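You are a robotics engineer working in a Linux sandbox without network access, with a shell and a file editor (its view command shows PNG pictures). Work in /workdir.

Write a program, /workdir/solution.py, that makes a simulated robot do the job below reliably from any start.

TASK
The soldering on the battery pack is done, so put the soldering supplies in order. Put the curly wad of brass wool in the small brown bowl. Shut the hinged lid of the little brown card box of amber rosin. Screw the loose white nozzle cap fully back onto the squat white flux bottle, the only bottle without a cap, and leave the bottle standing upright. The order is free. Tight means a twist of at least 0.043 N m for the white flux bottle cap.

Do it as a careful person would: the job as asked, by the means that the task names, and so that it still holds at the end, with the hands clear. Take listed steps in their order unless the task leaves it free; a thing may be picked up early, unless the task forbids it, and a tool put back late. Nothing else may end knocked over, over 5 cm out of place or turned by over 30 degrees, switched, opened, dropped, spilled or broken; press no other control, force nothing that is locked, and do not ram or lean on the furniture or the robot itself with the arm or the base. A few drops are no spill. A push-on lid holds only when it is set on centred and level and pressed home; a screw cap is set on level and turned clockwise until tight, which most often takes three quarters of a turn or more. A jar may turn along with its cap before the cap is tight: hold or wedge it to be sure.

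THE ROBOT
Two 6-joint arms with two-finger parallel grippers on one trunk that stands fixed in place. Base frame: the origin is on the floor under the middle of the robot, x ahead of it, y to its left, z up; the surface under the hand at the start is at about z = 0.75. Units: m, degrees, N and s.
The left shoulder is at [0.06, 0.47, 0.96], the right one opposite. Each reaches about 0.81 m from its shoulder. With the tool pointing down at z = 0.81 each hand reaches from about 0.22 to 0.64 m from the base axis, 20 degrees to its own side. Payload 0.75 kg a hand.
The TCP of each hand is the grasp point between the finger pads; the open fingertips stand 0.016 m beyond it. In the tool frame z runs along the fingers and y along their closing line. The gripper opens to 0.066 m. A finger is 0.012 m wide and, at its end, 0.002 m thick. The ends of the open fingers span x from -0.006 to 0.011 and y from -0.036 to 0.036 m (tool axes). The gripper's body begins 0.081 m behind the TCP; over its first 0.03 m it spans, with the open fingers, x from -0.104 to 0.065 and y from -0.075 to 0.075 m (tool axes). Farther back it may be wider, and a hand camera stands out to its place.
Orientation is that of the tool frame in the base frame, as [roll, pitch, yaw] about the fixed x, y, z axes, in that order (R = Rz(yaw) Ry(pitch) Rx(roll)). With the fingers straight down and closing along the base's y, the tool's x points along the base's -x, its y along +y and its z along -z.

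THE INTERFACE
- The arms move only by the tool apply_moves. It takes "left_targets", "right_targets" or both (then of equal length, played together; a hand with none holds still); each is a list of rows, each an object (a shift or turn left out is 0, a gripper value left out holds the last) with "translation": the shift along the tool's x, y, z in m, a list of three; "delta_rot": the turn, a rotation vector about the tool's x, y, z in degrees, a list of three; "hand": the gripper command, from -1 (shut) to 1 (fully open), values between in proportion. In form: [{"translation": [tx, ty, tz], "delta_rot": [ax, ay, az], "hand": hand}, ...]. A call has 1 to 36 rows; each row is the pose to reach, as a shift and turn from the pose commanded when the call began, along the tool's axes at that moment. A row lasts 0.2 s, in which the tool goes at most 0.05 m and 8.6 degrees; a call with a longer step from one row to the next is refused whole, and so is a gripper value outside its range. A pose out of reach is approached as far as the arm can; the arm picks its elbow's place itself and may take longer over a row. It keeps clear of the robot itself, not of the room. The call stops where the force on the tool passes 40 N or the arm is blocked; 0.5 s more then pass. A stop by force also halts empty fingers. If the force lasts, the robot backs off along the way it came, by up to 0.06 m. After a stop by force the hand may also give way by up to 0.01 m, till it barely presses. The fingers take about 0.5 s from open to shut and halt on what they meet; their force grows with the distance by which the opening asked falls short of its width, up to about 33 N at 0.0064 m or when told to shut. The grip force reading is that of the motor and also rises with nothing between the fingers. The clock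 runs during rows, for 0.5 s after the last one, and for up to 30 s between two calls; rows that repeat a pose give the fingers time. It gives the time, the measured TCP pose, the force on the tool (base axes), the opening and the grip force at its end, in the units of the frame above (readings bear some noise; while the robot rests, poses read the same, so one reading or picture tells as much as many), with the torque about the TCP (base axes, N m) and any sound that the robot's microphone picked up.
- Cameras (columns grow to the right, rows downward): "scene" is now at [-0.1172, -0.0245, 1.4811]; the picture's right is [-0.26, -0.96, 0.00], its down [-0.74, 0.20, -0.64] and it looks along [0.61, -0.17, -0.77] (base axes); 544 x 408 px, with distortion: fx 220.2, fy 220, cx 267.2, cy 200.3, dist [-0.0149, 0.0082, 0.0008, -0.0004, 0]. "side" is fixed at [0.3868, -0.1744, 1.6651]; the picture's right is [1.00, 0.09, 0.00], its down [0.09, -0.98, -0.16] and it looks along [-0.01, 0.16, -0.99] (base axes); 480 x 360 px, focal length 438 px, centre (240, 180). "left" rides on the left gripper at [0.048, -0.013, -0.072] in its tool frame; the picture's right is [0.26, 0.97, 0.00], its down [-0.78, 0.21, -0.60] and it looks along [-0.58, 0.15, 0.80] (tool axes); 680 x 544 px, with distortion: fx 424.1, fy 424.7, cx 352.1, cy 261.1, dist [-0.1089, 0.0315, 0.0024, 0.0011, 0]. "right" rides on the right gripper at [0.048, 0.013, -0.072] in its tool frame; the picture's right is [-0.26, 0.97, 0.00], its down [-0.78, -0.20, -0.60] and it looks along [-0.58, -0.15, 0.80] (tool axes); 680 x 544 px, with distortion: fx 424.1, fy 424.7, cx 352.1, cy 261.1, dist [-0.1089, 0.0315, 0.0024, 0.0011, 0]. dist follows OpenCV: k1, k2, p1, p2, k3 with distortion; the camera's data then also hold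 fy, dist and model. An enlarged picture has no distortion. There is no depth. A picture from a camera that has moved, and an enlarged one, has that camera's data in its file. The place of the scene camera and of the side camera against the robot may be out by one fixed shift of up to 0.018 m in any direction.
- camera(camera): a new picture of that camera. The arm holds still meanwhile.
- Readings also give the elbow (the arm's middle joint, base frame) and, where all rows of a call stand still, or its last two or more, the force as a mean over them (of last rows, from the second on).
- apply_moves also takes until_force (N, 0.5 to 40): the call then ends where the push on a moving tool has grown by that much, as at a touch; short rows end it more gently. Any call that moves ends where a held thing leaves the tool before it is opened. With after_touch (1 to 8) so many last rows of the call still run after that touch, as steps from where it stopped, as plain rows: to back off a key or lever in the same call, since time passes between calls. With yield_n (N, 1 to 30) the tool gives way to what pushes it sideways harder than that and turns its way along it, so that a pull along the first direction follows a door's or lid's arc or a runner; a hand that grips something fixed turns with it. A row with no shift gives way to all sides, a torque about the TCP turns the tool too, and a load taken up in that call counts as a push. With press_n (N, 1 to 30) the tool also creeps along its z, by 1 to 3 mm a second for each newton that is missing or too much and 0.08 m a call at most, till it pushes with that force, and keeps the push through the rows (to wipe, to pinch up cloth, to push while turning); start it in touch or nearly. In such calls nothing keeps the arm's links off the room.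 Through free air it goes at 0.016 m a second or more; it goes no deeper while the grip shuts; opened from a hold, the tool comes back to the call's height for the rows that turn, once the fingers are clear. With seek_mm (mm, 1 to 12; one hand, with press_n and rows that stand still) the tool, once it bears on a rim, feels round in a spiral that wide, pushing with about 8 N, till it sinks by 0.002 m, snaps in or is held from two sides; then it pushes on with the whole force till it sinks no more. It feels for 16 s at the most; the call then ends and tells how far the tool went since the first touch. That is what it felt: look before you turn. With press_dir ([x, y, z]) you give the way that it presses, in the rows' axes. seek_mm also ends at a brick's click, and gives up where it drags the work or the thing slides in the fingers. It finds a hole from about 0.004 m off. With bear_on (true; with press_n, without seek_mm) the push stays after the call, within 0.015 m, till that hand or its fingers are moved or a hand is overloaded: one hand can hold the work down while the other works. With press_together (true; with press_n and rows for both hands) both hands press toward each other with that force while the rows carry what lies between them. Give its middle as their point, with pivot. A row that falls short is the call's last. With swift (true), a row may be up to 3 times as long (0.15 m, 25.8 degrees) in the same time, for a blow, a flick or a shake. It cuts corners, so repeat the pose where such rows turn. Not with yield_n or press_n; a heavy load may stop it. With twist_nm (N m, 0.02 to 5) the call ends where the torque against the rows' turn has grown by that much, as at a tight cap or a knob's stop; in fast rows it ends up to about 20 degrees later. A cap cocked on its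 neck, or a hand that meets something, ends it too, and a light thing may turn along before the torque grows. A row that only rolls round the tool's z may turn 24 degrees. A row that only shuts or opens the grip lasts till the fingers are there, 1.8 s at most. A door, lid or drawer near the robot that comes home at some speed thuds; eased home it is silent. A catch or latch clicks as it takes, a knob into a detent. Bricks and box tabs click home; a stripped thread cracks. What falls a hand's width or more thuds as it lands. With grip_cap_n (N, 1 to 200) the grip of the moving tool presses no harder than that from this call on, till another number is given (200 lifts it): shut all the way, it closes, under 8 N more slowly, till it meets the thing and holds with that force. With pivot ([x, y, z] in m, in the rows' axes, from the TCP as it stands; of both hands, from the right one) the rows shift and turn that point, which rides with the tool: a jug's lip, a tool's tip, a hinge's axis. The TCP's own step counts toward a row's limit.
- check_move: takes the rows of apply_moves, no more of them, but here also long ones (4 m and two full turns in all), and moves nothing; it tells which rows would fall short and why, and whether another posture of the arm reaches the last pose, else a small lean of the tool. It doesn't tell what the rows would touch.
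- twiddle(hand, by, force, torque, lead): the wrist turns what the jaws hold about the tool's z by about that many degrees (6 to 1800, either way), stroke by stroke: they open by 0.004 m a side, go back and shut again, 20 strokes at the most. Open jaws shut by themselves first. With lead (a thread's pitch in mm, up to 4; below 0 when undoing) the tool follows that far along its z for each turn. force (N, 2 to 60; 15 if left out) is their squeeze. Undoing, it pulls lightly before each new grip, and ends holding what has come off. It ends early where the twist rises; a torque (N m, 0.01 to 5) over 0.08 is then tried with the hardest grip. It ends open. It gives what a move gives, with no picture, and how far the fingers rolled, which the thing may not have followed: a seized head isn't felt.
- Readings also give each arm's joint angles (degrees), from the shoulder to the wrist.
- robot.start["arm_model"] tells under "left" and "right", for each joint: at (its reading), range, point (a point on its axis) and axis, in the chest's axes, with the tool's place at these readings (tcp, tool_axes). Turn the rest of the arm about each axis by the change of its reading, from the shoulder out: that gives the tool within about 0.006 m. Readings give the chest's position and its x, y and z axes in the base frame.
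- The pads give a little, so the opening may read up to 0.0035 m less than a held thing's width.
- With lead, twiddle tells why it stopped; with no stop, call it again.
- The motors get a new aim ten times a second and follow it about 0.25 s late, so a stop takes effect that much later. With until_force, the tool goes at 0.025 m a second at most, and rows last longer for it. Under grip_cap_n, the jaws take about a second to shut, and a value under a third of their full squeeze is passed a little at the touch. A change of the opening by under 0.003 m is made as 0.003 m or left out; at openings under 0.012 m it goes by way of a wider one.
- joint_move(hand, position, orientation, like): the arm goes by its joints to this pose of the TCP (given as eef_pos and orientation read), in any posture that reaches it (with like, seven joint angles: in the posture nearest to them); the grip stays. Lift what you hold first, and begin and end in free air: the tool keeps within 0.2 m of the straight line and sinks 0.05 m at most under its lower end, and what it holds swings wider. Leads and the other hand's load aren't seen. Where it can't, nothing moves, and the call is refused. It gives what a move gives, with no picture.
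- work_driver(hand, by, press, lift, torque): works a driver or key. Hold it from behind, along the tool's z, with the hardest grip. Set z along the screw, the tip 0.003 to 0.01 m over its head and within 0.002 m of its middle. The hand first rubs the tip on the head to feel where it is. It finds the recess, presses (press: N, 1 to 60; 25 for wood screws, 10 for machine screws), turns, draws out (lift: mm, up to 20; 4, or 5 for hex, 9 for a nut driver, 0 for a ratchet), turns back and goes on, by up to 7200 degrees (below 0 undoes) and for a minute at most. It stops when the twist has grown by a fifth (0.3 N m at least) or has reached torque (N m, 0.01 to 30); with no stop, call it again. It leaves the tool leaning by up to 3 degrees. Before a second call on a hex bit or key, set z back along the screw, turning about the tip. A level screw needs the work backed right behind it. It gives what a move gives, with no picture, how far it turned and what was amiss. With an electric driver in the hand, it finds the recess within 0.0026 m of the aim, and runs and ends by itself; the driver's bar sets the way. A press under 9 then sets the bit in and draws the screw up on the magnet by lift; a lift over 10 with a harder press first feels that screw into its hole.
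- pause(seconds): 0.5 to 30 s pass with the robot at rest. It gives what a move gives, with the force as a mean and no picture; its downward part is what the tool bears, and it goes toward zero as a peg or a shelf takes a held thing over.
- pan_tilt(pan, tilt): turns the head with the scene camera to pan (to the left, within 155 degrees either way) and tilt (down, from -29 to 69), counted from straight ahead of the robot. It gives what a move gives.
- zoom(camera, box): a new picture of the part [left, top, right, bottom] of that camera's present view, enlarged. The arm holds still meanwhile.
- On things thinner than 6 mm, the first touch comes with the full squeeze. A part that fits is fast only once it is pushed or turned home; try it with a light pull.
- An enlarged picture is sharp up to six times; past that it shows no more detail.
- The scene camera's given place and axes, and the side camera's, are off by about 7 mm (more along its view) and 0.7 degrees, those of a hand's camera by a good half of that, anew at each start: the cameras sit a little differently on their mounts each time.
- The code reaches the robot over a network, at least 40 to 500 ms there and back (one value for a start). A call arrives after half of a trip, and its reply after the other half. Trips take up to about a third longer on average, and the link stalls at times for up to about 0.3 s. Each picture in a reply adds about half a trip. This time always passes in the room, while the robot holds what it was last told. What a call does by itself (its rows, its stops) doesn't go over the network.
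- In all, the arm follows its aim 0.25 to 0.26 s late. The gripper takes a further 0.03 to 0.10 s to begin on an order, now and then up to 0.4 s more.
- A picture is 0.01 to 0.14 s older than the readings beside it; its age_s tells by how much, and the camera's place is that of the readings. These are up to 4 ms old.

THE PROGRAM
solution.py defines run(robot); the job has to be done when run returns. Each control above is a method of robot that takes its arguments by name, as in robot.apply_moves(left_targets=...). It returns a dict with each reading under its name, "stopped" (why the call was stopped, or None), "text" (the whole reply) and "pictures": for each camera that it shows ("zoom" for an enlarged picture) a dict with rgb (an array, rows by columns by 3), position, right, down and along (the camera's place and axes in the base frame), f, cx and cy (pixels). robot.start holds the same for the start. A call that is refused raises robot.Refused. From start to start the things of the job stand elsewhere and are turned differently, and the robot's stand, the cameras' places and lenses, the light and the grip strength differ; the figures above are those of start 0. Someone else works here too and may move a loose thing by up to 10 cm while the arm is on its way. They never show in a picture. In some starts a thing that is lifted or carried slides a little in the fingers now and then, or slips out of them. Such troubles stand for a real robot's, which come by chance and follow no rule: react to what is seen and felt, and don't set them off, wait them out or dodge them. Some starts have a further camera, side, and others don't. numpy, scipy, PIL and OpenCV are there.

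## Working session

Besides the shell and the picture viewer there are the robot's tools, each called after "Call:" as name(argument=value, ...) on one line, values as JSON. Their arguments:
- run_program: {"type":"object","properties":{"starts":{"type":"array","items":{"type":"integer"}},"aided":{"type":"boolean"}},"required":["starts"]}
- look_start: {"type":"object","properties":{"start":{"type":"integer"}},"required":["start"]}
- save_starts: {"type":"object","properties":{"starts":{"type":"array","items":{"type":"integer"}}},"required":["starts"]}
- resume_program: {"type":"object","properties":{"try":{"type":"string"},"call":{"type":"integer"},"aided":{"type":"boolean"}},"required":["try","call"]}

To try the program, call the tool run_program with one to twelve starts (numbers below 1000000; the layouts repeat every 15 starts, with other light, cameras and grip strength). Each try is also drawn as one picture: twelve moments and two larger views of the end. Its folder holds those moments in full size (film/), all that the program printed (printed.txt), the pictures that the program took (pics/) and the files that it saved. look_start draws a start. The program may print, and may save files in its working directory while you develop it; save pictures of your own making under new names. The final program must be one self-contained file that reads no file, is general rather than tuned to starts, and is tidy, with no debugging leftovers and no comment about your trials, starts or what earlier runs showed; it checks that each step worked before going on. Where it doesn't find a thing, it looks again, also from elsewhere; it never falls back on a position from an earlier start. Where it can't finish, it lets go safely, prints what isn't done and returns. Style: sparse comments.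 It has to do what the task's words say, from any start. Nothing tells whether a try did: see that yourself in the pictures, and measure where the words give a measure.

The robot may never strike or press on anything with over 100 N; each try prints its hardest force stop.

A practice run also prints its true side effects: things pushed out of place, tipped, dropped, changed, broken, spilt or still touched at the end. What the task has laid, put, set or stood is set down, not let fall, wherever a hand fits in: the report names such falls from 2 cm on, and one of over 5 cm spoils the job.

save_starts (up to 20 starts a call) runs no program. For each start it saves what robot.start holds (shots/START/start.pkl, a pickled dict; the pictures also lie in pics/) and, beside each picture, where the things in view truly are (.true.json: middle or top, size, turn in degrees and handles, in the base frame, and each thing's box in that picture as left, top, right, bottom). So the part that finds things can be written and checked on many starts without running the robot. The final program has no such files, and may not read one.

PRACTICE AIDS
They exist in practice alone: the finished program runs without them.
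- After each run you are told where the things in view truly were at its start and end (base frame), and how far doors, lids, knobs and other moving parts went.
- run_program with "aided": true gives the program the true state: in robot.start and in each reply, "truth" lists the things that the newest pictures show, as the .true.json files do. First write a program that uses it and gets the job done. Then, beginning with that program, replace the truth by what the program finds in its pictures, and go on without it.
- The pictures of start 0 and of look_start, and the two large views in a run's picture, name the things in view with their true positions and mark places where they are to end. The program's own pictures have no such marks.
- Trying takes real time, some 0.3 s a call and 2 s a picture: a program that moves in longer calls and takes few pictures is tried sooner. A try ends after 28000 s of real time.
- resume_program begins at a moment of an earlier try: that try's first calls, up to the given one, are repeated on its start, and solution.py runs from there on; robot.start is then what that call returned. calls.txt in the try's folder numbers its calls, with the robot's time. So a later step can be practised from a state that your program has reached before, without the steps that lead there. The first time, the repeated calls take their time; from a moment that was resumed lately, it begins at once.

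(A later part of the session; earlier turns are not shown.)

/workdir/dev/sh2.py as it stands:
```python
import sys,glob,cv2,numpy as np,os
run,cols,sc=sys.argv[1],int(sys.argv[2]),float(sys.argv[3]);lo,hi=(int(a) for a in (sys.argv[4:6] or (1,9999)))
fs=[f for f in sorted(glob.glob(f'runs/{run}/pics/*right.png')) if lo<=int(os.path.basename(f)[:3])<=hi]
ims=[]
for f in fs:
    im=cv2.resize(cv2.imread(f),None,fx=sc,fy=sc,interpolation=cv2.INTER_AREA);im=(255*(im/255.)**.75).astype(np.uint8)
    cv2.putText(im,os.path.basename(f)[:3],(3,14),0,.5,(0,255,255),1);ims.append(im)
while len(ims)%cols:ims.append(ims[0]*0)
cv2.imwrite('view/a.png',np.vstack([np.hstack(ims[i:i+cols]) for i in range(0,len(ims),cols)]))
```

Call:
run_program(starts=[212,213,214,215,216,217,218,219,220,221,222,223])

```text
start 212: the program ran to its end; ended at 330 s after 252 calls; force stops 0; side effects: none; picture: runs/034_start212/film.png
truly, at the start (base frame, m): brass wool wad middle [0.434, -0.117, 0.758], turned -90.0 degrees; brown scrap bowl middle [0.527, -0.325, 0.764], turned 69.0 degrees; rosin box lid middle [0.469, 0.02, 0.779], turned to 110.0 degrees (shut 0.0, open 140.0); white flux bottle middle [0.516, -0.092, 0.785], turned 15.0 degrees; work lamp head middle [0.512, 0.194, 0.919], turned to -0.0 degrees (shut -35.0, open 35.0); red balance wire middle [0.281, 0.081, 0.798]; yellow balance wire middle [0.278, 0.09, 0.795]; white balance wire middle [0.272, 0.065, 0.797]; grey power lead middle [0.359, 0.141, 0.779]; bare battery pack middle [0.297, 0.074, 0.773], turned -106.0 degrees; solder wire middle [0.413, 0.142, 0.78]; red power lead middle [0.225, 0.062, 0.79]; solder spool middle [0.425, 0.14, 0.763], turned -90.0 degrees; combination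 pliers middle [0.352, -0.301, 0.758], turned -90.0 degrees; pliers handle middle [0.325, -0.323, 0.758], turned to 0.0 degrees (shut 0.0, open 32.0); pink wire offcut middle [0.371, 0.15, 0.751]
truly, at the end (base frame, m): brass wool wad middle [0.531, -0.325, 0.771], turned -114.0 degrees; brown scrap bowl middle [0.529, -0.325, 0.764], turned 69.0 degrees; rosin box lid middle [0.448, 0.02, 0.765], turned to -0.0 degrees (shut 0.0, open 140.0); white flux bottle middle [0.435, -0.164, 0.785], turned 70.0 degrees; work lamp head middle [0.512, 0.194, 0.919], turned to -0.0 degrees (shut -35.0, open 35.0); white flux bottle cap middle [0.435, -0.164, 0.827], turned 31.0 degrees; iron switch middle [0.304, -0.165, 0.773], turned to -12.0 degrees (shut -12.0, open 12.0); combination pliers middle [0.352, -0.301, 0.758], turned -90.0 degrees; test bulb middle [0.47, 0.454, 0.876], turned -88.0 degrees; pliers handle middle [0.325, -0.323, 0.758], turned to 0.0 degrees (shut 0.0, open 32.0); direct socket middle [0.414, 0.382, 0.805], turned -88.0 degrees; grey spare knob middle [0.366, 0.39, 0.785], turned to -0.0 degrees (shut -135.0, open 135.0); yellow balance wire middle [0.278, 0.09, 0.795]; red balance wire middle [0.281, 0.081, 0.798]; steel tweezers middle [0.287, 0.201, 0.754], turned -69.0 degrees; tweezers leg middle [0.287, 0.187, 0.754], turned to -0.0 degrees (shut 0.0, open 5.0)
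truly, parts that move: rosin box lid turns from 0 (shut) to 140 (open) degrees: 110 at the start, -0 to 110 on the way, -0 at the end; work lamp head turns from -35 (shut) to 35 (open) degrees: -0 at the start, -0 to -0 on the way, -0 at the end; pliers handle turns from 0 (shut) to 32 (open) degrees: 0 at the start, 0 to 0 on the way, 0 at the end; iron switch turns from -12 (shut) to 12 (open) degrees: -12 at the start, -12 to -12 on the way, -12 at the end; grey spare knob turns from -135 (shut) to 135 (open) degrees: -0 at the start, -0 to -0 on the way, -0 at the end; tweezers leg turns from 0 (shut) to 5 (open) degrees: -0 at the start, -0 to -0 on the way, -0 at the end; glue gun trigger turns from 0 (shut) to 20 (open) degrees: -0 at the start, -0 to -0 on the way, -0 at the end

start 213: the program ran to its end; ended at 313 s after 233 calls; force stops 0; side effects: none; picture: runs/034_start213/film.png
truly, at the start (base frame, m): brass wool wad middle [0.469, -0.04, 0.758], turned -77.0 degrees; brown scrap bowl middle [0.565, -0.246, 0.764], turned -45.0 degrees; rosin box lid middle [0.469, 0.07, 0.779], turned to 110.0 degrees (shut 0.0, open 140.0); white flux bottle middle [0.557, -0.043, 0.785], turned 173.0 degrees; work lamp head middle [0.512, 0.243, 0.919], turned to -0.0 degrees (shut -35.0, open 35.0); solder wire middle [0.413, 0.192, 0.78]; grey power lead middle [0.359, 0.191, 0.779]; solder spool middle [0.425, 0.19, 0.763], turned -90.0 degrees; bare battery pack middle [0.297, 0.124, 0.773], turned -106.0 degrees; pink wire offcut middle [0.371, 0.2, 0.751]; rosin box middle [0.45, 0.07, 0.757], turned -90.0 degrees; battery case lid middle [0.402, 0.272, 0.765], turned 88.0 degrees; iron switch middle [0.304, -0.115,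 0.773], turned to -12.0 degrees (shut -12.0, open 12.0); red power lead middle [0.225, 0.112, 0.79]; combination pliers middle [0.352, -0.251, 0.758], turned -90.0 degrees; steel tweezers middle [0.287, 0.251, 0.754], turned -69.0 degrees
truly, at the end (base frame, m): brass wool wad middle [0.569, -0.245, 0.772], turned -103.0 degrees; brown scrap bowl middle [0.567, -0.245, 0.764], turned -45.0 degrees; rosin box lid middle [0.447, 0.069, 0.765], turned to -0.0 degrees (shut 0.0, open 140.0); white flux bottle middle [0.414, -0.094, 0.785], turned 102.0 degrees; work lamp head middle [0.512, 0.243, 0.919], turned to -0.0 degrees (shut -35.0, open 35.0); grey power lead middle [0.359, 0.191, 0.779]; pliers handle middle [0.324, -0.273, 0.758], turned to 0.0 degrees (shut 0.0, open 32.0); combination pliers middle [0.352, -0.251, 0.758], turned -90.0 degrees; tweezers leg middle [0.287, 0.237, 0.754], turned to -0.0 degrees (shut 0.0, open 5.0); steel tweezers middle [0.287, 0.251, 0.754], turned -69.0 degrees; red power lead middle [0.225, 0.112, 0.79]; white flux bottle cap middle [0.414, -0.094, 0.827], turned -84.0 degrees; solder wire middle [0.413, 0.192, 0.78]; bare battery pack middle [0.297, 0.124, 0.773], turned -106.0 degrees; iron switch middle [0.304, -0.115, 0.773], turned to -12.0 degrees (shut -12.0, open 12.0); direct socket middle [0.414, 0.432, 0.805], turned -88.0 degrees
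truly, parts that move: rosin box lid turns from 0 (shut) to 140 (open) degrees: 110 at the start, -0 to 110 on the way, -0 at the end; work lamp head turns from -35 (shut) to 35 (open) degrees: -0 at the start, -0 to -0 on the way, -0 at the end; iron switch turns from -12 (shut) to 12 (open) degrees: -12 at the start, -12 to -12 on the way, -12 at the end; pliers handle turns from 0 (shut) to 32 (open) degrees: 0 at the start, 0 to 0 on the way, 0 at the end; tweezers leg turns from 0 (shut) to 5 (open) degrees: -0 at the start, -0 to -0 on the way, -0 at the end; glue gun trigger turns from 0 (shut) to 20 (open) degrees: -0 at the start, -0 to -0 on the way, -0 at the end

start 214: the program ran to its end; ended at 258 s after 190 calls; force stops 0; side effects: none; picture: runs/034_start214/film.png
truly, at the start (base frame, m): brass wool wad middle [0.443, -0.08, 0.758], turned -76.0 degrees; brown scrap bowl middle [0.564, -0.208, 0.764], turned -129.0 degrees; rosin box lid middle [0.469, 0.07, 0.779], turned to 110.0 degrees (shut 0.0, open 140.0); white flux bottle middle [0.543, -0.048, 0.785], turned 158.0 degrees; iron switch middle [0.304, -0.115, 0.773], turned to -12.0 degrees (shut -12.0, open 12.0); white balance wire middle [0.272, 0.115, 0.797]; red balance wire middle [0.281, 0.131, 0.798]; yellow balance wire middle [0.278, 0.14, 0.795]; red power lead middle [0.225, 0.112, 0.79]; soldering iron middle [0.328, -0.067, 0.76], turned -118.0 degrees; bare battery pack middle [0.297, 0.124, 0.773], turned -106.0 degrees; combination pliers middle [0.352, -0.251, 0.758], turned -90.0 degrees; work lamp head middle [0.512, 0.243, 0.919], turned to -0.0 degrees (shut -35.0, open 35.0); pliers handle middle [0.324, -0.273, 0.758], turned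 to 0.0 degrees (shut 0.0, open 32.0); grey power lead middle [0.359, 0.191, 0.779]; solder wire middle [0.413, 0.192, 0.78]
truly, at the end (base frame, m): brass wool wad middle [0.57, -0.205, 0.773], turned -88.0 degrees; brown scrap bowl middle [0.568, -0.206, 0.764], turned -129.0 degrees; rosin box lid middle [0.447, 0.069, 0.765], turned to -0.0 degrees (shut 0.0, open 140.0); white flux bottle middle [0.454, -0.137, 0.785], turned 89.0 degrees; work lamp head middle [0.512, 0.243, 0.919], turned to -0.0 degrees (shut -35.0, open 35.0); yellow balance wire middle [0.278, 0.14, 0.795]; red balance wire middle [0.281, 0.131, 0.798]; pliers handle middle [0.324, -0.273, 0.758], turned to 0.0 degrees (shut 0.0, open 32.0); combination pliers middle [0.352, -0.251, 0.758], turned -90.0 degrees; white balance wire middle [0.272, 0.115, 0.797]; grey power lead middle [0.359, 0.191, 0.779]; white flux bottle cap middle [0.454, -0.137, 0.827], turned -115.0 degrees; tweezers leg middle [0.287, 0.237, 0.754], turned to -0.0 degrees (shut 0.0, open 5.0); steel tweezers middle [0.287, 0.251, 0.754], turned -69.0 degrees; red power lead middle [0.225, 0.112, 0.79]; iron switch middle [0.304, -0.115, 0.773], turned to -12.0 degrees (shut -12.0, open 12.0)
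truly, parts that move: rosin box lid turns from 0 (shut) to 140 (open) degrees: 110 at the start, -0 to 110 on the way, -0 at the end; iron switch turns from -12 (shut) to 12 (open) degrees: -12 at the start, -12 to -12 on the way, -12 at the end; work lamp head turns from -35 (shut) to 35 (open) degrees: -0 at the start, -0 to -0 on the way, -0 at the end; pliers handle turns from 0 (shut) to 32 (open) degrees: 0 at the start, 0 to 0 on the way, 0 at the end; tweezers leg turns from 0 (shut) to 5 (open) degrees: -0 at the start, -0 to -0 on the way, -0 at the end; glue gun trigger turns from 0 (shut) to 20 (open) degrees: -0 at the start, -0 to -0 on the way, -0 at the end

start 215: the program ran to its end; ended at 317 s after 195 calls; force stops 0; side effects: none; picture: runs/034_start215/film.png
truly, at the start (base frame, m): brass wool wad middle [0.445, -0.048, 0.758], turned -156.0 degrees; brown scrap bowl middle [0.568, -0.283, 0.764], turned -91.0 degrees; rosin box lid middle [0.469, 0.07, 0.779], turned to 110.0 degrees (shut 0.0, open 140.0); white flux bottle middle [0.527, -0.054, 0.785], turned 88.0 degrees; work lamp head middle [0.512, 0.243, 0.919], turned to -0.0 degrees (shut -35.0, open 35.0); red balance wire middle [0.281, 0.131, 0.798]; yellow balance wire middle [0.278, 0.14, 0.795]; white balance wire middle [0.272, 0.115, 0.797]; grey power lead middle [0.359, 0.191, 0.779]; red power lead middle [0.225, 0.112, 0.79]; bare battery pack middle [0.297, 0.124, 0.773], turned -106.0 degrees; solder wire middle [0.413, 0.192, 0.78]; iron switch middle [0.304, -0.115, 0.773], turned to -12.0 degrees (shut -12.0, open 12.0); solder spool middle [0.425, 0.19, 0.763], turned -90.0 degrees; pink wire offcut middle [0.371, 0.2, 0.751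]; soldering iron middle [0.328, -0.067, 0.76], turned -118.0 degrees
truly, at the end (base frame, m): brass wool wad middle [0.569, -0.287, 0.773], turned -173.0 degrees; brown scrap bowl middle [0.569, -0.285, 0.764], turned -92.0 degrees; rosin box lid middle [0.447, 0.07, 0.765], turned to -0.0 degrees (shut 0.0, open 140.0); white flux bottle middle [0.437, -0.133, 0.785], turned -36.0 degrees; work lamp head middle [0.512, 0.243, 0.919], turned to -0.0 degrees (shut -35.0, open 35.0); yellow balance wire middle [0.278, 0.14, 0.795]; red balance wire middle [0.281, 0.131, 0.798]; white balance wire middle [0.272, 0.115, 0.797]; grey power lead middle [0.359, 0.191, 0.779]; pliers handle middle [0.324, -0.273, 0.758], turned to 0.0 degrees (shut 0.0, open 32.0); tweezers leg middle [0.287, 0.237, 0.754], turned to -0.0 degrees (shut 0.0, open 5.0); steel tweezers middle [0.287, 0.251, 0.754], turned -69.0 degrees; combination pliers middle [0.352, -0.251, 0.758], turned -90.0 degrees; red power lead middle [0.225, 0.112, 0.79]; white flux bottle cap middle [0.437, -0.133, 0.827], turned -140.0 degrees; solder wire middle [0.413, 0.192, 0.78]
truly, parts that move: rosin box lid turns from 0 (shut) to 140 (open) degrees: 110 at the start, 0 to 110 on the way, -0 at the end; work lamp head turns from -35 (shut) to 35 (open) degrees: -0 at the start, -0 to -0 on the way, -0 at the end; iron switch turns from -12 (shut) to 12 (open) degrees: -12 at the start, -12 to -12 on the way, -12 at the end; pliers handle turns from 0 (shut) to 32 (open) degrees: 0 at the start, 0 to 0 on the way, 0 at the end; tweezers leg turns from 0 (shut) to 5 (open) degrees: -0 at the start, -0 to -0 on the way, -0 at the end; glue gun trigger turns from 0 (shut) to 20 (open) degrees: -0 at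 the start, -0 to -0 on the way, -0 at the end

start 216: the program ran to its end; ended at 280 s after 191 calls; force stops 0; side effects: none; picture: runs/034_start216/film.png
truly, at the start (base frame, m): brass wool wad middle [0.518, -0.029, 0.758], turned -110.0 degrees; brown scrap bowl middle [0.563, -0.26, 0.764], turned 160.0 degrees; rosin box lid middle [0.519, 0.07, 0.779], turned to 110.0 degrees (shut 0.0, open 140.0); white flux bottle middle [0.603, -0.054, 0.785], turned 94.0 degrees; combination pliers middle [0.402, -0.251, 0.758], turned -90.0 degrees; pliers handle middle [0.374, -0.273, 0.758], turned to 0.0 degrees (shut 0.0, open 32.0); white balance wire middle [0.322, 0.115, 0.797]; red power lead middle [0.275, 0.112, 0.79]; red balance wire middle [0.331, 0.131, 0.798]; iron switch middle [0.354, -0.115, 0.773], turned to -12.0 degrees (shut -12.0, open 12.0); yellow balance wire middle [0.328, 0.14, 0.795]; soldering iron middle [0.378, -0.067, 0.76], turned -118.0 degrees; bare battery pack middle [0.347, 0.124, 0.773], turned -106.0 degrees; grey power lead middle [0.409, 0.191, 0.779]; white flux bottle cap middle [0.59, -0.115, 0.768], turned -90.0 degrees; tweezers leg middle [0.337, 0.237, 0.754], turned to -0.0 degrees (shut 0.0, open 5.0)
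truly, at the end (base frame, m): brass wool wad middle [0.568, -0.257, 0.769], turned -154.0 degrees; brown scrap bowl middle [0.564, -0.26, 0.764], turned 161.0 degrees; rosin box lid middle [0.497, 0.07, 0.765], turned to -0.0 degrees (shut 0.0, open 140.0); white flux bottle middle [0.462, -0.158, 0.785], turned -69.0 degrees; yellow balance wire middle [0.328, 0.14, 0.795]; red balance wire middle [0.331, 0.131, 0.798]; white balance wire middle [0.322, 0.115, 0.797]; work lamp head middle [0.562, 0.243, 0.919], turned to -0.0 degrees (shut -35.0, open 35.0); red power lead middle [0.275, 0.112, 0.79]; white flux bottle cap middle [0.462, -0.158, 0.827], turned -75.0 degrees; pliers handle middle [0.374, -0.273, 0.758], turned to 0.0 degrees (shut 0.0, open 32.0); tweezers leg middle [0.337, 0.237, 0.754], turned to -0.0 degrees (shut 0.0, open 5.0); steel tweezers middle [0.337, 0.251, 0.754], turned -69.0 degrees; combination pliers middle [0.402, -0.251, 0.758], turned -90.0 degrees; grey power lead middle [0.409, 0.191, 0.779]; iron switch middle [0.354, -0.115, 0.773], turned to -12.0 degrees (shut -12.0, open 12.0)
truly, parts that move: rosin box lid turns from 0 (shut) to 140 (open) degrees: 110 at the start, -0 to 110 on the way, -0 at the end; pliers handle turns from 0 (shut) to 32 (open) degrees: 0 at the start, 0 to 0 on the way, 0 at the end; iron switch turns from -12 (shut) to 12 (open) degrees: -12 at the start, -12 to -12 on the way, -12 at the end; tweezers leg turns from 0 (shut) to 5 (open) degrees: -0 at the start, -0 to -0 on the way, -0 at the end; work lamp head turns from -35 (shut) to 35 (open) degrees: -0 at the start, -0 to -0 on the way, -0 at the end; glue gun trigger turns from 0 (shut) to 20 (open) degrees: -0 at the start, -0 to -0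 on the way, -0 at the end

start 217: the program ran to its end; ended at 254 s after 184 calls; force stops 0; side effects: none; picture: runs/034_start217/film.png
truly, at the start (base frame, m): brass wool wad middle [0.444, -0.084, 0.758], turned -108.0 degrees; brown scrap bowl middle [0.504, -0.295, 0.764], turned 176.0 degrees; rosin box lid middle [0.469, 0.07, 0.779], turned to 110.0 degrees (shut 0.0, open 140.0); white flux bottle middle [0.542, -0.06, 0.785], turned -68.0 degrees; red balance wire middle [0.281, 0.131, 0.798]; white balance wire middle [0.272, 0.115, 0.797]; yellow balance wire middle [0.278, 0.14, 0.795]; work lamp head middle [0.512, 0.243, 0.919], turned to -0.0 degrees (shut -35.0, open 35.0); bare battery pack middle [0.297, 0.124, 0.773], turned -106.0 degrees; grey power lead middle [0.359, 0.191, 0.779]; red power lead middle [0.225, 0.112, 0.79]; solder wire middle [0.413, 0.192, 0.78]; solder spool middle [0.425, 0.19, 0.763], turned -90.0 degrees; rosin box middle [0.45, 0.07, 0.757], turned -90.0 degrees; pink wire offcut middle [0.371, 0.2, 0.751]; steel tweezers middle [0.287, 0.251, 0.754], turned -69.0 degrees
truly, at the end (base frame, m): brass wool wad middle [0.506, -0.295, 0.773], turned -138.0 degrees; brown scrap bowl middle [0.504, -0.295, 0.764], turned 176.0 degrees; rosin box lid middle [0.447, 0.069, 0.765], turned to -0.0 degrees (shut 0.0, open 140.0); white flux bottle middle [0.44, -0.134, 0.785], turned -159.0 degrees; work lamp head middle [0.512, 0.243, 0.919], turned to -0.0 degrees (shut -35.0, open 35.0); yellow balance wire middle [0.278, 0.14, 0.795]; red balance wire middle [0.281, 0.131, 0.798]; pliers handle middle [0.324, -0.273, 0.758], turned to 0.0 degrees (shut 0.0, open 32.0); combination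 pliers middle [0.352, -0.251, 0.758], turned -90.0 degrees; white balance wire middle [0.272, 0.115, 0.797]; grey power lead middle [0.359, 0.191, 0.779]; white flux bottle cap middle [0.44, -0.134, 0.827], turned -107.0 degrees; tweezers leg middle [0.287, 0.237, 0.754], turned to -0.0 degrees (shut 0.0, open 5.0); steel tweezers middle [0.287, 0.251, 0.754], turned -69.0 degrees; red power lead middle [0.225, 0.112, 0.79]; iron switch middle [0.304, -0.115, 0.773], turned to -12.0 degrees (shut -12.0, open 12.0)
truly, parts that move: rosin box lid turns from 0 (shut) to 140 (open) degrees: 110 at the start, -0 to 110 on the way, -0 at the end; work lamp head turns from -35 (shut) to 35 (open) degrees: -0 at the start, -0 to -0 on the way, -0 at the end; pliers handle turns from 0 (shut) to 32 (open) degrees: 0 at the start, 0 to 0 on the way, 0 at the end; iron switch turns from -12 (shut) to 12 (open) degrees: -12 at the start, -12 to -12 on the way, -12 at the end; tweezers leg turns from 0 (shut) to 5 (open) degrees: -0 at the start, -0 to -0 on the way, -0 at the end; glue gun trigger turns from 0 (shut) to 20 (open) degrees: -0 at the start, -0 to -0 on the way, -0 at the end

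start 218: the program ran to its end; ended at 275 s after 207 calls; force stops 0; side effects: none; picture: runs/034_start218/film.png
truly, at the start (base frame, m): brass wool wad middle [0.477, -0.113, 0.758], turned 171.0 degrees; brown scrap bowl middle [0.537, -0.269, 0.764], turned -55.0 degrees; rosin box lid middle [0.469, 0.07, 0.779], turned to 110.0 degrees (shut 0.0, open 140.0); white flux bottle middle [0.524, -0.025, 0.785], turned 163.0 degrees; red balance wire middle [0.281, 0.131, 0.798]; white balance wire middle [0.272, 0.115, 0.797]; yellow balance wire middle [0.278, 0.14, 0.795]; work lamp head middle [0.512, 0.243, 0.919], turned to -0.0 degrees (shut -35.0, open 35.0); bare battery pack middle [0.297, 0.124, 0.773], turned -106.0 degrees; grey power lead middle [0.359, 0.191, 0.779]; solder wire middle [0.413, 0.192, 0.78]; rosin box middle [0.45, 0.07, 0.757], turned -90.0 degrees; solder spool middle [0.425, 0.19, 0.763], turned -90.0 degrees; pink wire offcut middle [0.371, 0.2, 0.751]; soldering iron middle [0.328, -0.067, 0.76], turned -118.0 degrees; combination pliers middle [0.352, -0.251, 0.758], turned -90.0 degrees
truly, at the end (base frame, m): brass wool wad middle [0.548, -0.267, 0.772], turned 135.0 degrees; brown scrap bowl middle [0.541, -0.267, 0.764], turned -56.0 degrees; rosin box lid middle [0.447, 0.069, 0.765], turned to -0.0 degrees (shut 0.0, open 140.0); white flux bottle middle [0.421, -0.105, 0.785], turned -19.0 degrees; work lamp head middle [0.512, 0.243, 0.919], turned to -0.0 degrees (shut -35.0, open 35.0); red balance wire middle [0.281, 0.131, 0.798]; yellow balance wire middle [0.278, 0.14, 0.795]; white balance wire middle [0.272, 0.115, 0.797]; grey power lead middle [0.359, 0.191, 0.779];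 pliers handle middle [0.324, -0.273, 0.758], turned to 0.0 degrees (shut 0.0, open 32.0); tweezers leg middle [0.287, 0.237, 0.754], turned to -0.0 degrees (shut 0.0, open 5.0); steel tweezers middle [0.287, 0.251, 0.754], turned -69.0 degrees; combination pliers middle [0.352, -0.251, 0.758], turned -90.0 degrees; white flux bottle cap middle [0.421, -0.105, 0.827], turned -154.0 degrees; solder wire middle [0.413, 0.192, 0.78]; bare battery pack middle [0.297, 0.124, 0.773], turned -106.0 degrees
truly, parts that move: rosin box lid turns from 0 (shut) to 140 (open) degrees: 110 at the start, -0 to 110 on the way, -0 at the end; work lamp head turns from -35 (shut) to 35 (open) degrees: -0 at the start, -0 to -0 on the way, -0 at the end; pliers handle turns from 0 (shut) to 32 (open) degrees: 0 at the start, 0 to 0 on the way, 0 at the end; iron switch turns from -12 (shut) to 12 (open) degrees: -12 at the start, -12 to -12 on the way, -12 at the end; tweezers leg turns from 0 (shut) to 5 (open) degrees: -0 at the start, -0 to -0 on the way, -0 at the end; glue gun trigger turns from 0 (shut) to 20 (open) degrees: -0 at the start, -0 to -0 on the way, -0 at the end

start 219: the program ran to its end; ended at 338 s after 212 calls; force stops 0; side effects: none; picture: runs/034_start219/film.png
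truly, at the start (base frame, m): brass wool wad middle [0.493, -0.053, 0.758], turned -61.0 degrees; brown scrap bowl middle [0.613, -0.234, 0.764], turned -13.0 degrees; rosin box lid middle [0.519, 0.07, 0.779], turned to 110.0 degrees (shut 0.0, open 140.0); white flux bottle middle [0.576, -0.028, 0.785], turned -95.0 degrees; combination pliers middle [0.402, -0.251, 0.758], turned -90.0 degrees; iron switch middle [0.354, -0.115, 0.773], turned to -12.0 degrees (shut -12.0, open 12.0); pliers handle middle [0.374, -0.273, 0.758], turned to 0.0 degrees (shut 0.0, open 32.0); white balance wire middle [0.322, 0.115, 0.797]; red power lead middle [0.275, 0.112, 0.79]; red balance wire middle [0.331, 0.131, 0.798]; yellow balance wire middle [0.328, 0.14, 0.795]; soldering iron middle [0.378, -0.067, 0.76], turned -118.0 degrees; bare battery pack middle [0.347, 0.124, 0.773], turned -106.0 degrees; grey power lead middle [0.409, 0.191, 0.779]; tweezers leg middle [0.337, 0.237, 0.754], turned to -0.0 degrees (shut 0.0, open 5.0); steel tweezers middle [0.337, 0.251, 0.754], turned -69.0 degrees
truly, at the end (base frame, m): brass wool wad middle [0.615, -0.228, 0.77], turned -113.0 degrees; brown scrap bowl middle [0.614, -0.233, 0.764], turned -13.0 degrees; rosin box lid middle [0.497, 0.069, 0.765], turned to -0.0 degrees (shut 0.0, open 140.0); white flux bottle middle [0.449, -0.144, 0.785], turned 173.0 degrees; yellow balance wire middle [0.328, 0.14, 0.795]; red balance wire middle [0.331, 0.131, 0.798]; white balance wire middle [0.322, 0.115, 0.797]; work lamp head middle [0.562, 0.243, 0.919], turned to -0.0 degrees (shut -35.0, open 35.0); red power lead middle [0.275, 0.112, 0.79]; white flux bottle cap middle [0.449, -0.144, 0.827], turned -117.0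 degrees; pliers handle middle [0.374, -0.273, 0.758], turned to 0.0 degrees (shut 0.0, open 32.0); tweezers leg middle [0.337, 0.237, 0.754], turned to -0.0 degrees (shut 0.0, open 5.0); steel tweezers middle [0.337, 0.251, 0.754], turned -69.0 degrees; combination pliers middle [0.402, -0.251, 0.758], turned -90.0 degrees; grey power lead middle [0.409, 0.191, 0.779]; iron switch middle [0.349, -0.113, 0.773], turned to -12.0 degrees (shut -12.0, open 12.0)
truly, parts that move: rosin box lid turns from 0 (shut) to 140 (open) degrees: 110 at the start, -0 to 110 on the way, -0 at the end; iron switch turns from -12 (shut) to 12 (open) degrees: -12 at the start, -12 to -12 on the way, -12 at the end; pliers handle turns from 0 (shut) to 32 (open) degrees: 0 at the start, 0 to 0 on the way, 0 at the end; tweezers leg turns from 0 (shut) to 5 (open) degrees: -0 at the start, -0 to -0 on the way, -0 at the end; work lamp head turns from -35 (shut) to 35 (open) degrees: -0 at the start, -0 to -0 on the way, -0 at the end; glue gun trigger turns from 0 (shut) to 20 (open) degrees: -0 at the start, -0 to -0 on the way, -0 at the end

start 220: the program ran to its end; ended at 281 s after 198 calls; force stops 0; side effects: none; picture: runs/034_start220/film.png
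truly, at the start (base frame, m): brass wool wad middle [0.476, 0.005, 0.758], turned 93.0 degrees; brown scrap bowl middle [0.51, -0.202, 0.764], turned -75.0 degrees; rosin box lid middle [0.469, 0.12, 0.779], turned to 110.0 degrees (shut 0.0, open 140.0); white flux bottle middle [0.567, 0.015, 0.785], turned -143.0 degrees; iron switch middle [0.304, -0.065, 0.773], turned to -12.0 degrees (shut -12.0, open 12.0); soldering iron middle [0.328, -0.017, 0.76], turned -118.0 degrees; red balance wire middle [0.281, 0.181, 0.798]; white balance wire middle [0.272, 0.165, 0.797]; work lamp head middle [0.512, 0.294, 0.919], turned to -0.0 degrees (shut -35.0, open 35.0); yellow balance wire middle [0.278, 0.19, 0.795]; combination pliers middle [0.352, -0.201, 0.758], turned -90.0 degrees; pliers handle middle [0.325, -0.223, 0.758], turned to 0.0 degrees (shut 0.0, open 32.0); red power lead middle [0.225, 0.162, 0.79]; bare battery pack middle [0.297, 0.174, 0.773], turned -106.0 degrees; grey power lead middle [0.359, 0.241, 0.779]; solder wire middle [0.413, 0.242, 0.78]
truly, at the end (base frame, m): brass wool wad middle [0.511, -0.21, 0.773], turned 62.0 degrees; brown scrap bowl middle [0.509, -0.203, 0.764], turned -75.0 degrees; rosin box lid middle [0.448, 0.12, 0.765], turned to -0.0 degrees (shut 0.0, open 140.0); white flux bottle middle [0.427, -0.116, 0.785], turned 87.0 degrees; work lamp head middle [0.512, 0.294, 0.919], turned to -0.0 degrees (shut -35.0, open 35.0); red balance wire middle [0.281, 0.181, 0.798]; yellow balance wire middle [0.278, 0.19, 0.795]; white balance wire middle [0.272, 0.165, 0.797]; red power lead middle [0.225, 0.162, 0.79]; grey power lead middle [0.359, 0.241, 0.779]; bare battery pack middle [0.297, 0.174, 0.773],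 turned -106.0 degrees; tweezers leg middle [0.287, 0.287, 0.754], turned to -0.0 degrees (shut 0.0, open 5.0); steel tweezers middle [0.287, 0.301, 0.754], turned -69.0 degrees; pliers handle middle [0.325, -0.223, 0.758], turned to 0.0 degrees (shut 0.0, open 32.0); solder wire middle [0.413, 0.242, 0.78]; white flux bottle cap middle [0.427, -0.116, 0.827], turned -102.0 degrees
truly, parts that move: rosin box lid turns from 0 (shut) to 140 (open) degrees: 110 at the start, -0 to 110 on the way, -0 at the end; iron switch turns from -12 (shut) to 12 (open) degrees: -12 at the start, -12 to -12 on the way, -12 at the end; work lamp head turns from -35 (shut) to 35 (open) degrees: -0 at the start, -0 to -0 on the way, -0 at the end; pliers handle turns from 0 (shut) to 32 (open) degrees: 0 at the start, 0 to 0 on the way, 0 at the end; tweezers leg turns from 0 (shut) to 5 (open) degrees: -0 at the start, -0 to -0 on the way, -0 at the end; glue gun trigger turns from 0 (shut) to 20 (open) degrees: -0 at the start, -0 to -0 on the way, -0 at the end; power strip switch turns from -12 (shut) to 12 (open) degrees: 12 at the start, 12 to 12 on the way, 12 at the end

start 221: the program ran to its end; ended at 273 s after 188 calls; force stops 0; side effects: none; picture: runs/034_start221/film.png
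truly, at the start (base frame, m): brass wool wad middle [0.502, -0.107, 0.758], turned -178.0 degrees; brown scrap bowl middle [0.549, -0.317, 0.764], turned -85.0 degrees; rosin box lid middle [0.519, 0.07, 0.779], turned to 110.0 degrees (shut 0.0, open 140.0); white flux bottle middle [0.574, -0.044, 0.785], turned -87.0 degrees; red balance wire middle [0.331, 0.131, 0.798]; white balance wire middle [0.322, 0.115, 0.797]; yellow balance wire middle [0.328, 0.14, 0.795]; red power lead middle [0.275, 0.112, 0.79]; bare battery pack middle [0.347, 0.124, 0.773], turned -106.0 degrees; iron switch middle [0.354, -0.115, 0.773], turned to -12.0 degrees (shut -12.0, open 12.0); grey power lead middle [0.409, 0.191, 0.779]; work lamp head middle [0.562, 0.243, 0.919], turned to -0.0 degrees (shut -35.0, open 35.0); soldering iron middle [0.378, -0.067, 0.76], turned -118.0 degrees; solder wire middle [0.463, 0.192, 0.78]; pink wire offcut middle [0.421, 0.2, 0.751]; tweezers leg middle [0.337, 0.237, 0.754], turned to -0.0 degrees (shut 0.0, open 5.0)
truly, at the end (base frame, m): brass wool wad middle [0.558, -0.313, 0.772], turned 164.0 degrees; brown scrap bowl middle [0.552, -0.318, 0.764], turned -84.0 degrees; rosin box lid middle [0.497, 0.07, 0.765], turned to -0.0 degrees (shut 0.0, open 140.0); white flux bottle middle [0.451, -0.131, 0.785], turned -159.0 degrees; yellow balance wire middle [0.328, 0.14, 0.795]; red balance wire middle [0.331, 0.131, 0.798]; work lamp head middle [0.562, 0.243, 0.919], turned to -0.0 degrees (shut -35.0, open 35.0); white balance wire middle [0.322, 0.115, 0.797]; red power lead middle [0.275, 0.112, 0.79]; pliers handle middle [0.374, -0.273, 0.758], turned to 0.0 degrees (shut 0.0, open 32.0); white flux bottle cap middle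 [0.451, -0.131, 0.827], turned -67.0 degrees; tweezers leg middle [0.337, 0.237, 0.754], turned to -0.0 degrees (shut 0.0, open 5.0); combination pliers middle [0.402, -0.251, 0.758], turned -90.0 degrees; steel tweezers middle [0.337, 0.251, 0.754], turned -69.0 degrees; grey power lead middle [0.409, 0.191, 0.779]; iron switch middle [0.354, -0.115, 0.773], turned to -12.0 degrees (shut -12.0, open 12.0)
truly, parts that move: rosin box lid turns from 0 (shut) to 140 (open) degrees: 110 at the start, -0 to 110 on the way, -0 at the end; iron switch turns from -12 (shut) to 12 (open) degrees: -12 at the start, -12 to -12 on the way, -12 at the end; work lamp head turns from -35 (shut) to 35 (open) degrees: -0 at the start, -0 to -0 on the way, -0 at the end; tweezers leg turns from 0 (shut) to 5 (open) degrees: -0 at the start, -0 to -0 on the way, -0 at the end; pliers handle turns from 0 (shut) to 32 (open) degrees: 0 at the start, 0 to 0 on the way, 0 at the end; glue gun trigger turns from 0 (shut) to 20 (open) degrees: -0 at the start, -0 to -0 on the way, -0 at the end

start 222: the program ran to its end; ended at 286 s after 184 calls; force stops 0; side effects: none; picture: runs/034_start222/film.png
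truly, at the start (base frame, m): brass wool wad middle [0.434, -0.117, 0.758], turned -90.0 degrees; brown scrap bowl middle [0.546, -0.28, 0.764], turned 163.0 degrees; rosin box lid middle [0.469, 0.02, 0.779], turned to 110.0 degrees (shut 0.0, open 140.0); white flux bottle middle [0.512, -0.072, 0.785], turned -4.0 degrees; red balance wire middle [0.281, 0.081, 0.798]; white balance wire middle [0.272, 0.065, 0.797]; yellow balance wire middle [0.278, 0.09, 0.795]; red power lead middle [0.225, 0.062, 0.79]; bare battery pack middle [0.297, 0.074, 0.773], turned -106.0 degrees; grey power lead middle [0.359, 0.141, 0.779]; work lamp head middle [0.512, 0.193, 0.919], turned to -0.0 degrees (shut -35.0, open 35.0); solder wire middle [0.413, 0.142, 0.78]; iron switch middle [0.304, -0.165, 0.773], turned to -12.0 degrees (shut -12.0, open 12.0); combination pliers middle [0.352, -0.301, 0.758], turned -90.0 degrees; tweezers leg middle [0.287, 0.187, 0.754], turned to -0.0 degrees (shut 0.0, open 5.0); steel tweezers middle [0.287, 0.201, 0.754], turned -69.0 degrees
truly, at the end (base frame, m): brass wool wad middle [0.548, -0.279, 0.772], turned -112.0 degrees; brown scrap bowl middle [0.546, -0.28, 0.764], turned 162.0 degrees; rosin box lid middle [0.447, 0.018, 0.765], turned to -0.0 degrees (shut 0.0, open 140.0); white flux bottle middle [0.441, -0.132, 0.785], turned -110.0 degrees; work lamp head middle [0.512, 0.193, 0.919], turned to -0.0 degrees (shut -35.0, open 35.0); iron switch middle [0.304, -0.165, 0.773], turned to -12.0 degrees (shut -12.0, open 12.0); combination pliers middle [0.352, -0.301, 0.758], turned -90.0 degrees; test bulb middle [0.471, 0.454, 0.876], turned -88.0 degrees; pliers handle middle [0.324, -0.323, 0.758], turned to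 0.0 degrees (shut 0.0, open 32.0); direct socket middle [0.414, 0.382, 0.805], turned -88.0 degrees; white flux bottle cap middle [0.441, -0.132, 0.827], turned -116.0 degrees; grey spare knob middle [0.366, 0.39, 0.785], turned to -0.0 degrees (shut -135.0, open 135.0); yellow balance wire middle [0.278, 0.09, 0.795]; red balance wire middle [0.281, 0.081, 0.798]; steel tweezers middle [0.287, 0.201, 0.754], turned -69.0 degrees; tweezers leg middle [0.287, 0.187, 0.754], turned to -0.0 degrees (shut 0.0, open 5.0)
truly, parts that move: rosin box lid turns from 0 (shut) to 140 (open) degrees: 110 at the start, -0 to 110 on the way, -0 at the end; work lamp head turns from -35 (shut) to 35 (open) degrees: -0 at the start, -0 to -0 on the way, -0 at the end; iron switch turns from -12 (shut) to 12 (open) degrees: -12 at the start, -12 to -12 on the way, -12 at the end; tweezers leg turns from 0 (shut) to 5 (open) degrees: -0 at the start, -0 to -0 on the way, -0 at the end; pliers handle turns from 0 (shut) to 32 (open) degrees: 0 at the start, 0 to 0 on the way, 0 at the end; grey spare knob turns from -135 (shut) to 135 (open) degrees: -0 at the start, -0 to -0 on the way, -0 at the end; black spare knob turns from -135 (shut) to 135 (open) degrees: -0 at the start, -0 to -0 on the way, -0 at the end; glue gun trigger turns from 0 (shut) to 20 (open) degrees: -0 at the start, -0 to -0 on the way, -0 at the end

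start 223: the program ran to its end; ended at 322 s after 192 calls; force stops 0; side effects: none; picture: runs/034_start223/film.png
truly, at the start (base frame, m): brass wool wad middle [0.479, -0.089, 0.758], turned 162.0 degrees; brown scrap bowl middle [0.569, -0.199, 0.764], turned -89.0 degrees; rosin box lid middle [0.469, 0.07, 0.779], turned to 110.0 degrees (shut 0.0, open 140.0); white flux bottle middle [0.567, -0.058, 0.785], turned 58.0 degrees; red balance wire middle [0.281, 0.131, 0.798]; white balance wire middle [0.272, 0.115, 0.797]; yellow balance wire middle [0.278, 0.14, 0.795]; bare battery pack middle [0.297, 0.124, 0.773], turned -106.0 degrees; work lamp head middle [0.512, 0.243, 0.919], turned to -0.0 degrees (shut -35.0, open 35.0); red power lead middle [0.225, 0.112, 0.79]; grey power lead middle [0.359, 0.191, 0.779]; solder wire middle [0.413, 0.192, 0.78]; rosin box middle [0.45, 0.07, 0.757], turned -90.0 degrees; solder spool middle [0.425, 0.19, 0.763], turned -90.0 degrees; pink wire offcut middle [0.371, 0.2, 0.751]; soldering iron middle [0.328, -0.067, 0.76], turned -118.0 degrees
truly, at the end (base frame, m): brass wool wad middle [0.575, -0.199, 0.775], turned 150.0 degrees; brown scrap bowl middle [0.569, -0.198, 0.764], turned -89.0 degrees; rosin box lid middle [0.446, 0.068, 0.765], turned to -0.0 degrees (shut 0.0, open 140.0); white flux bottle middle [0.447, -0.136, 0.785], turned 0.0 degrees; work lamp head middle [0.512, 0.243, 0.919], turned to -0.0 degrees (shut -35.0, open 35.0); red balance wire middle [0.281, 0.131, 0.798]; yellow balance wire middle [0.278, 0.14, 0.795]; white balance wire middle [0.272, 0.115, 0.797]; pliers handle middle [0.324, -0.273, 0.758], turned to 0.0 degrees (shut 0.0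, open 32.0); grey power lead middle [0.359, 0.191, 0.779]; combination pliers middle [0.352, -0.251, 0.758], turned -90.0 degrees; tweezers leg middle [0.287, 0.237, 0.754], turned to -0.0 degrees (shut 0.0, open 5.0); steel tweezers middle [0.287, 0.251, 0.754], turned -69.0 degrees; white flux bottle cap middle [0.447, -0.136, 0.827], turned -151.0 degrees; red power lead middle [0.225, 0.112, 0.79]; solder wire middle [0.413, 0.192, 0.78]
truly, parts that move: rosin box lid turns from 0 (shut) to 140 (open) degrees: 110 at the start, -0 to 110 on the way, -0 at the end; work lamp head turns from -35 (shut) to 35 (open) degrees: -0 at the start, -0 to -0 on the way, -0 at the end; tweezers leg turns from 0 (shut) to 5 (open) degrees: -0 at the start, -0 to -0 on the way, -0 at the end; iron switch turns from -12 (shut) to 12 (open) degrees: -12 at the start, -12 to -12 on the way, -12 at the end; pliers handle turns from 0 (shut) to 32 (open) degrees: 0 at the start, 0 to 0 on the way, 0 at the end; glue gun trigger turns from 0 (shut) to 20 (open) degrees: -0 at the start, -0 to -0 on the way, -0 at the end
```

```bash
cd /workdir && cp solution.py solution_034.py; cat runs/034*/printed.txt; python3 dev/sh2.py 034_start219 7 .33 25 999; cp view/a.png view/b.png;  python3 dev/sh2.py 034_start212 7 .3 100 999
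```

```text
(no output)
```

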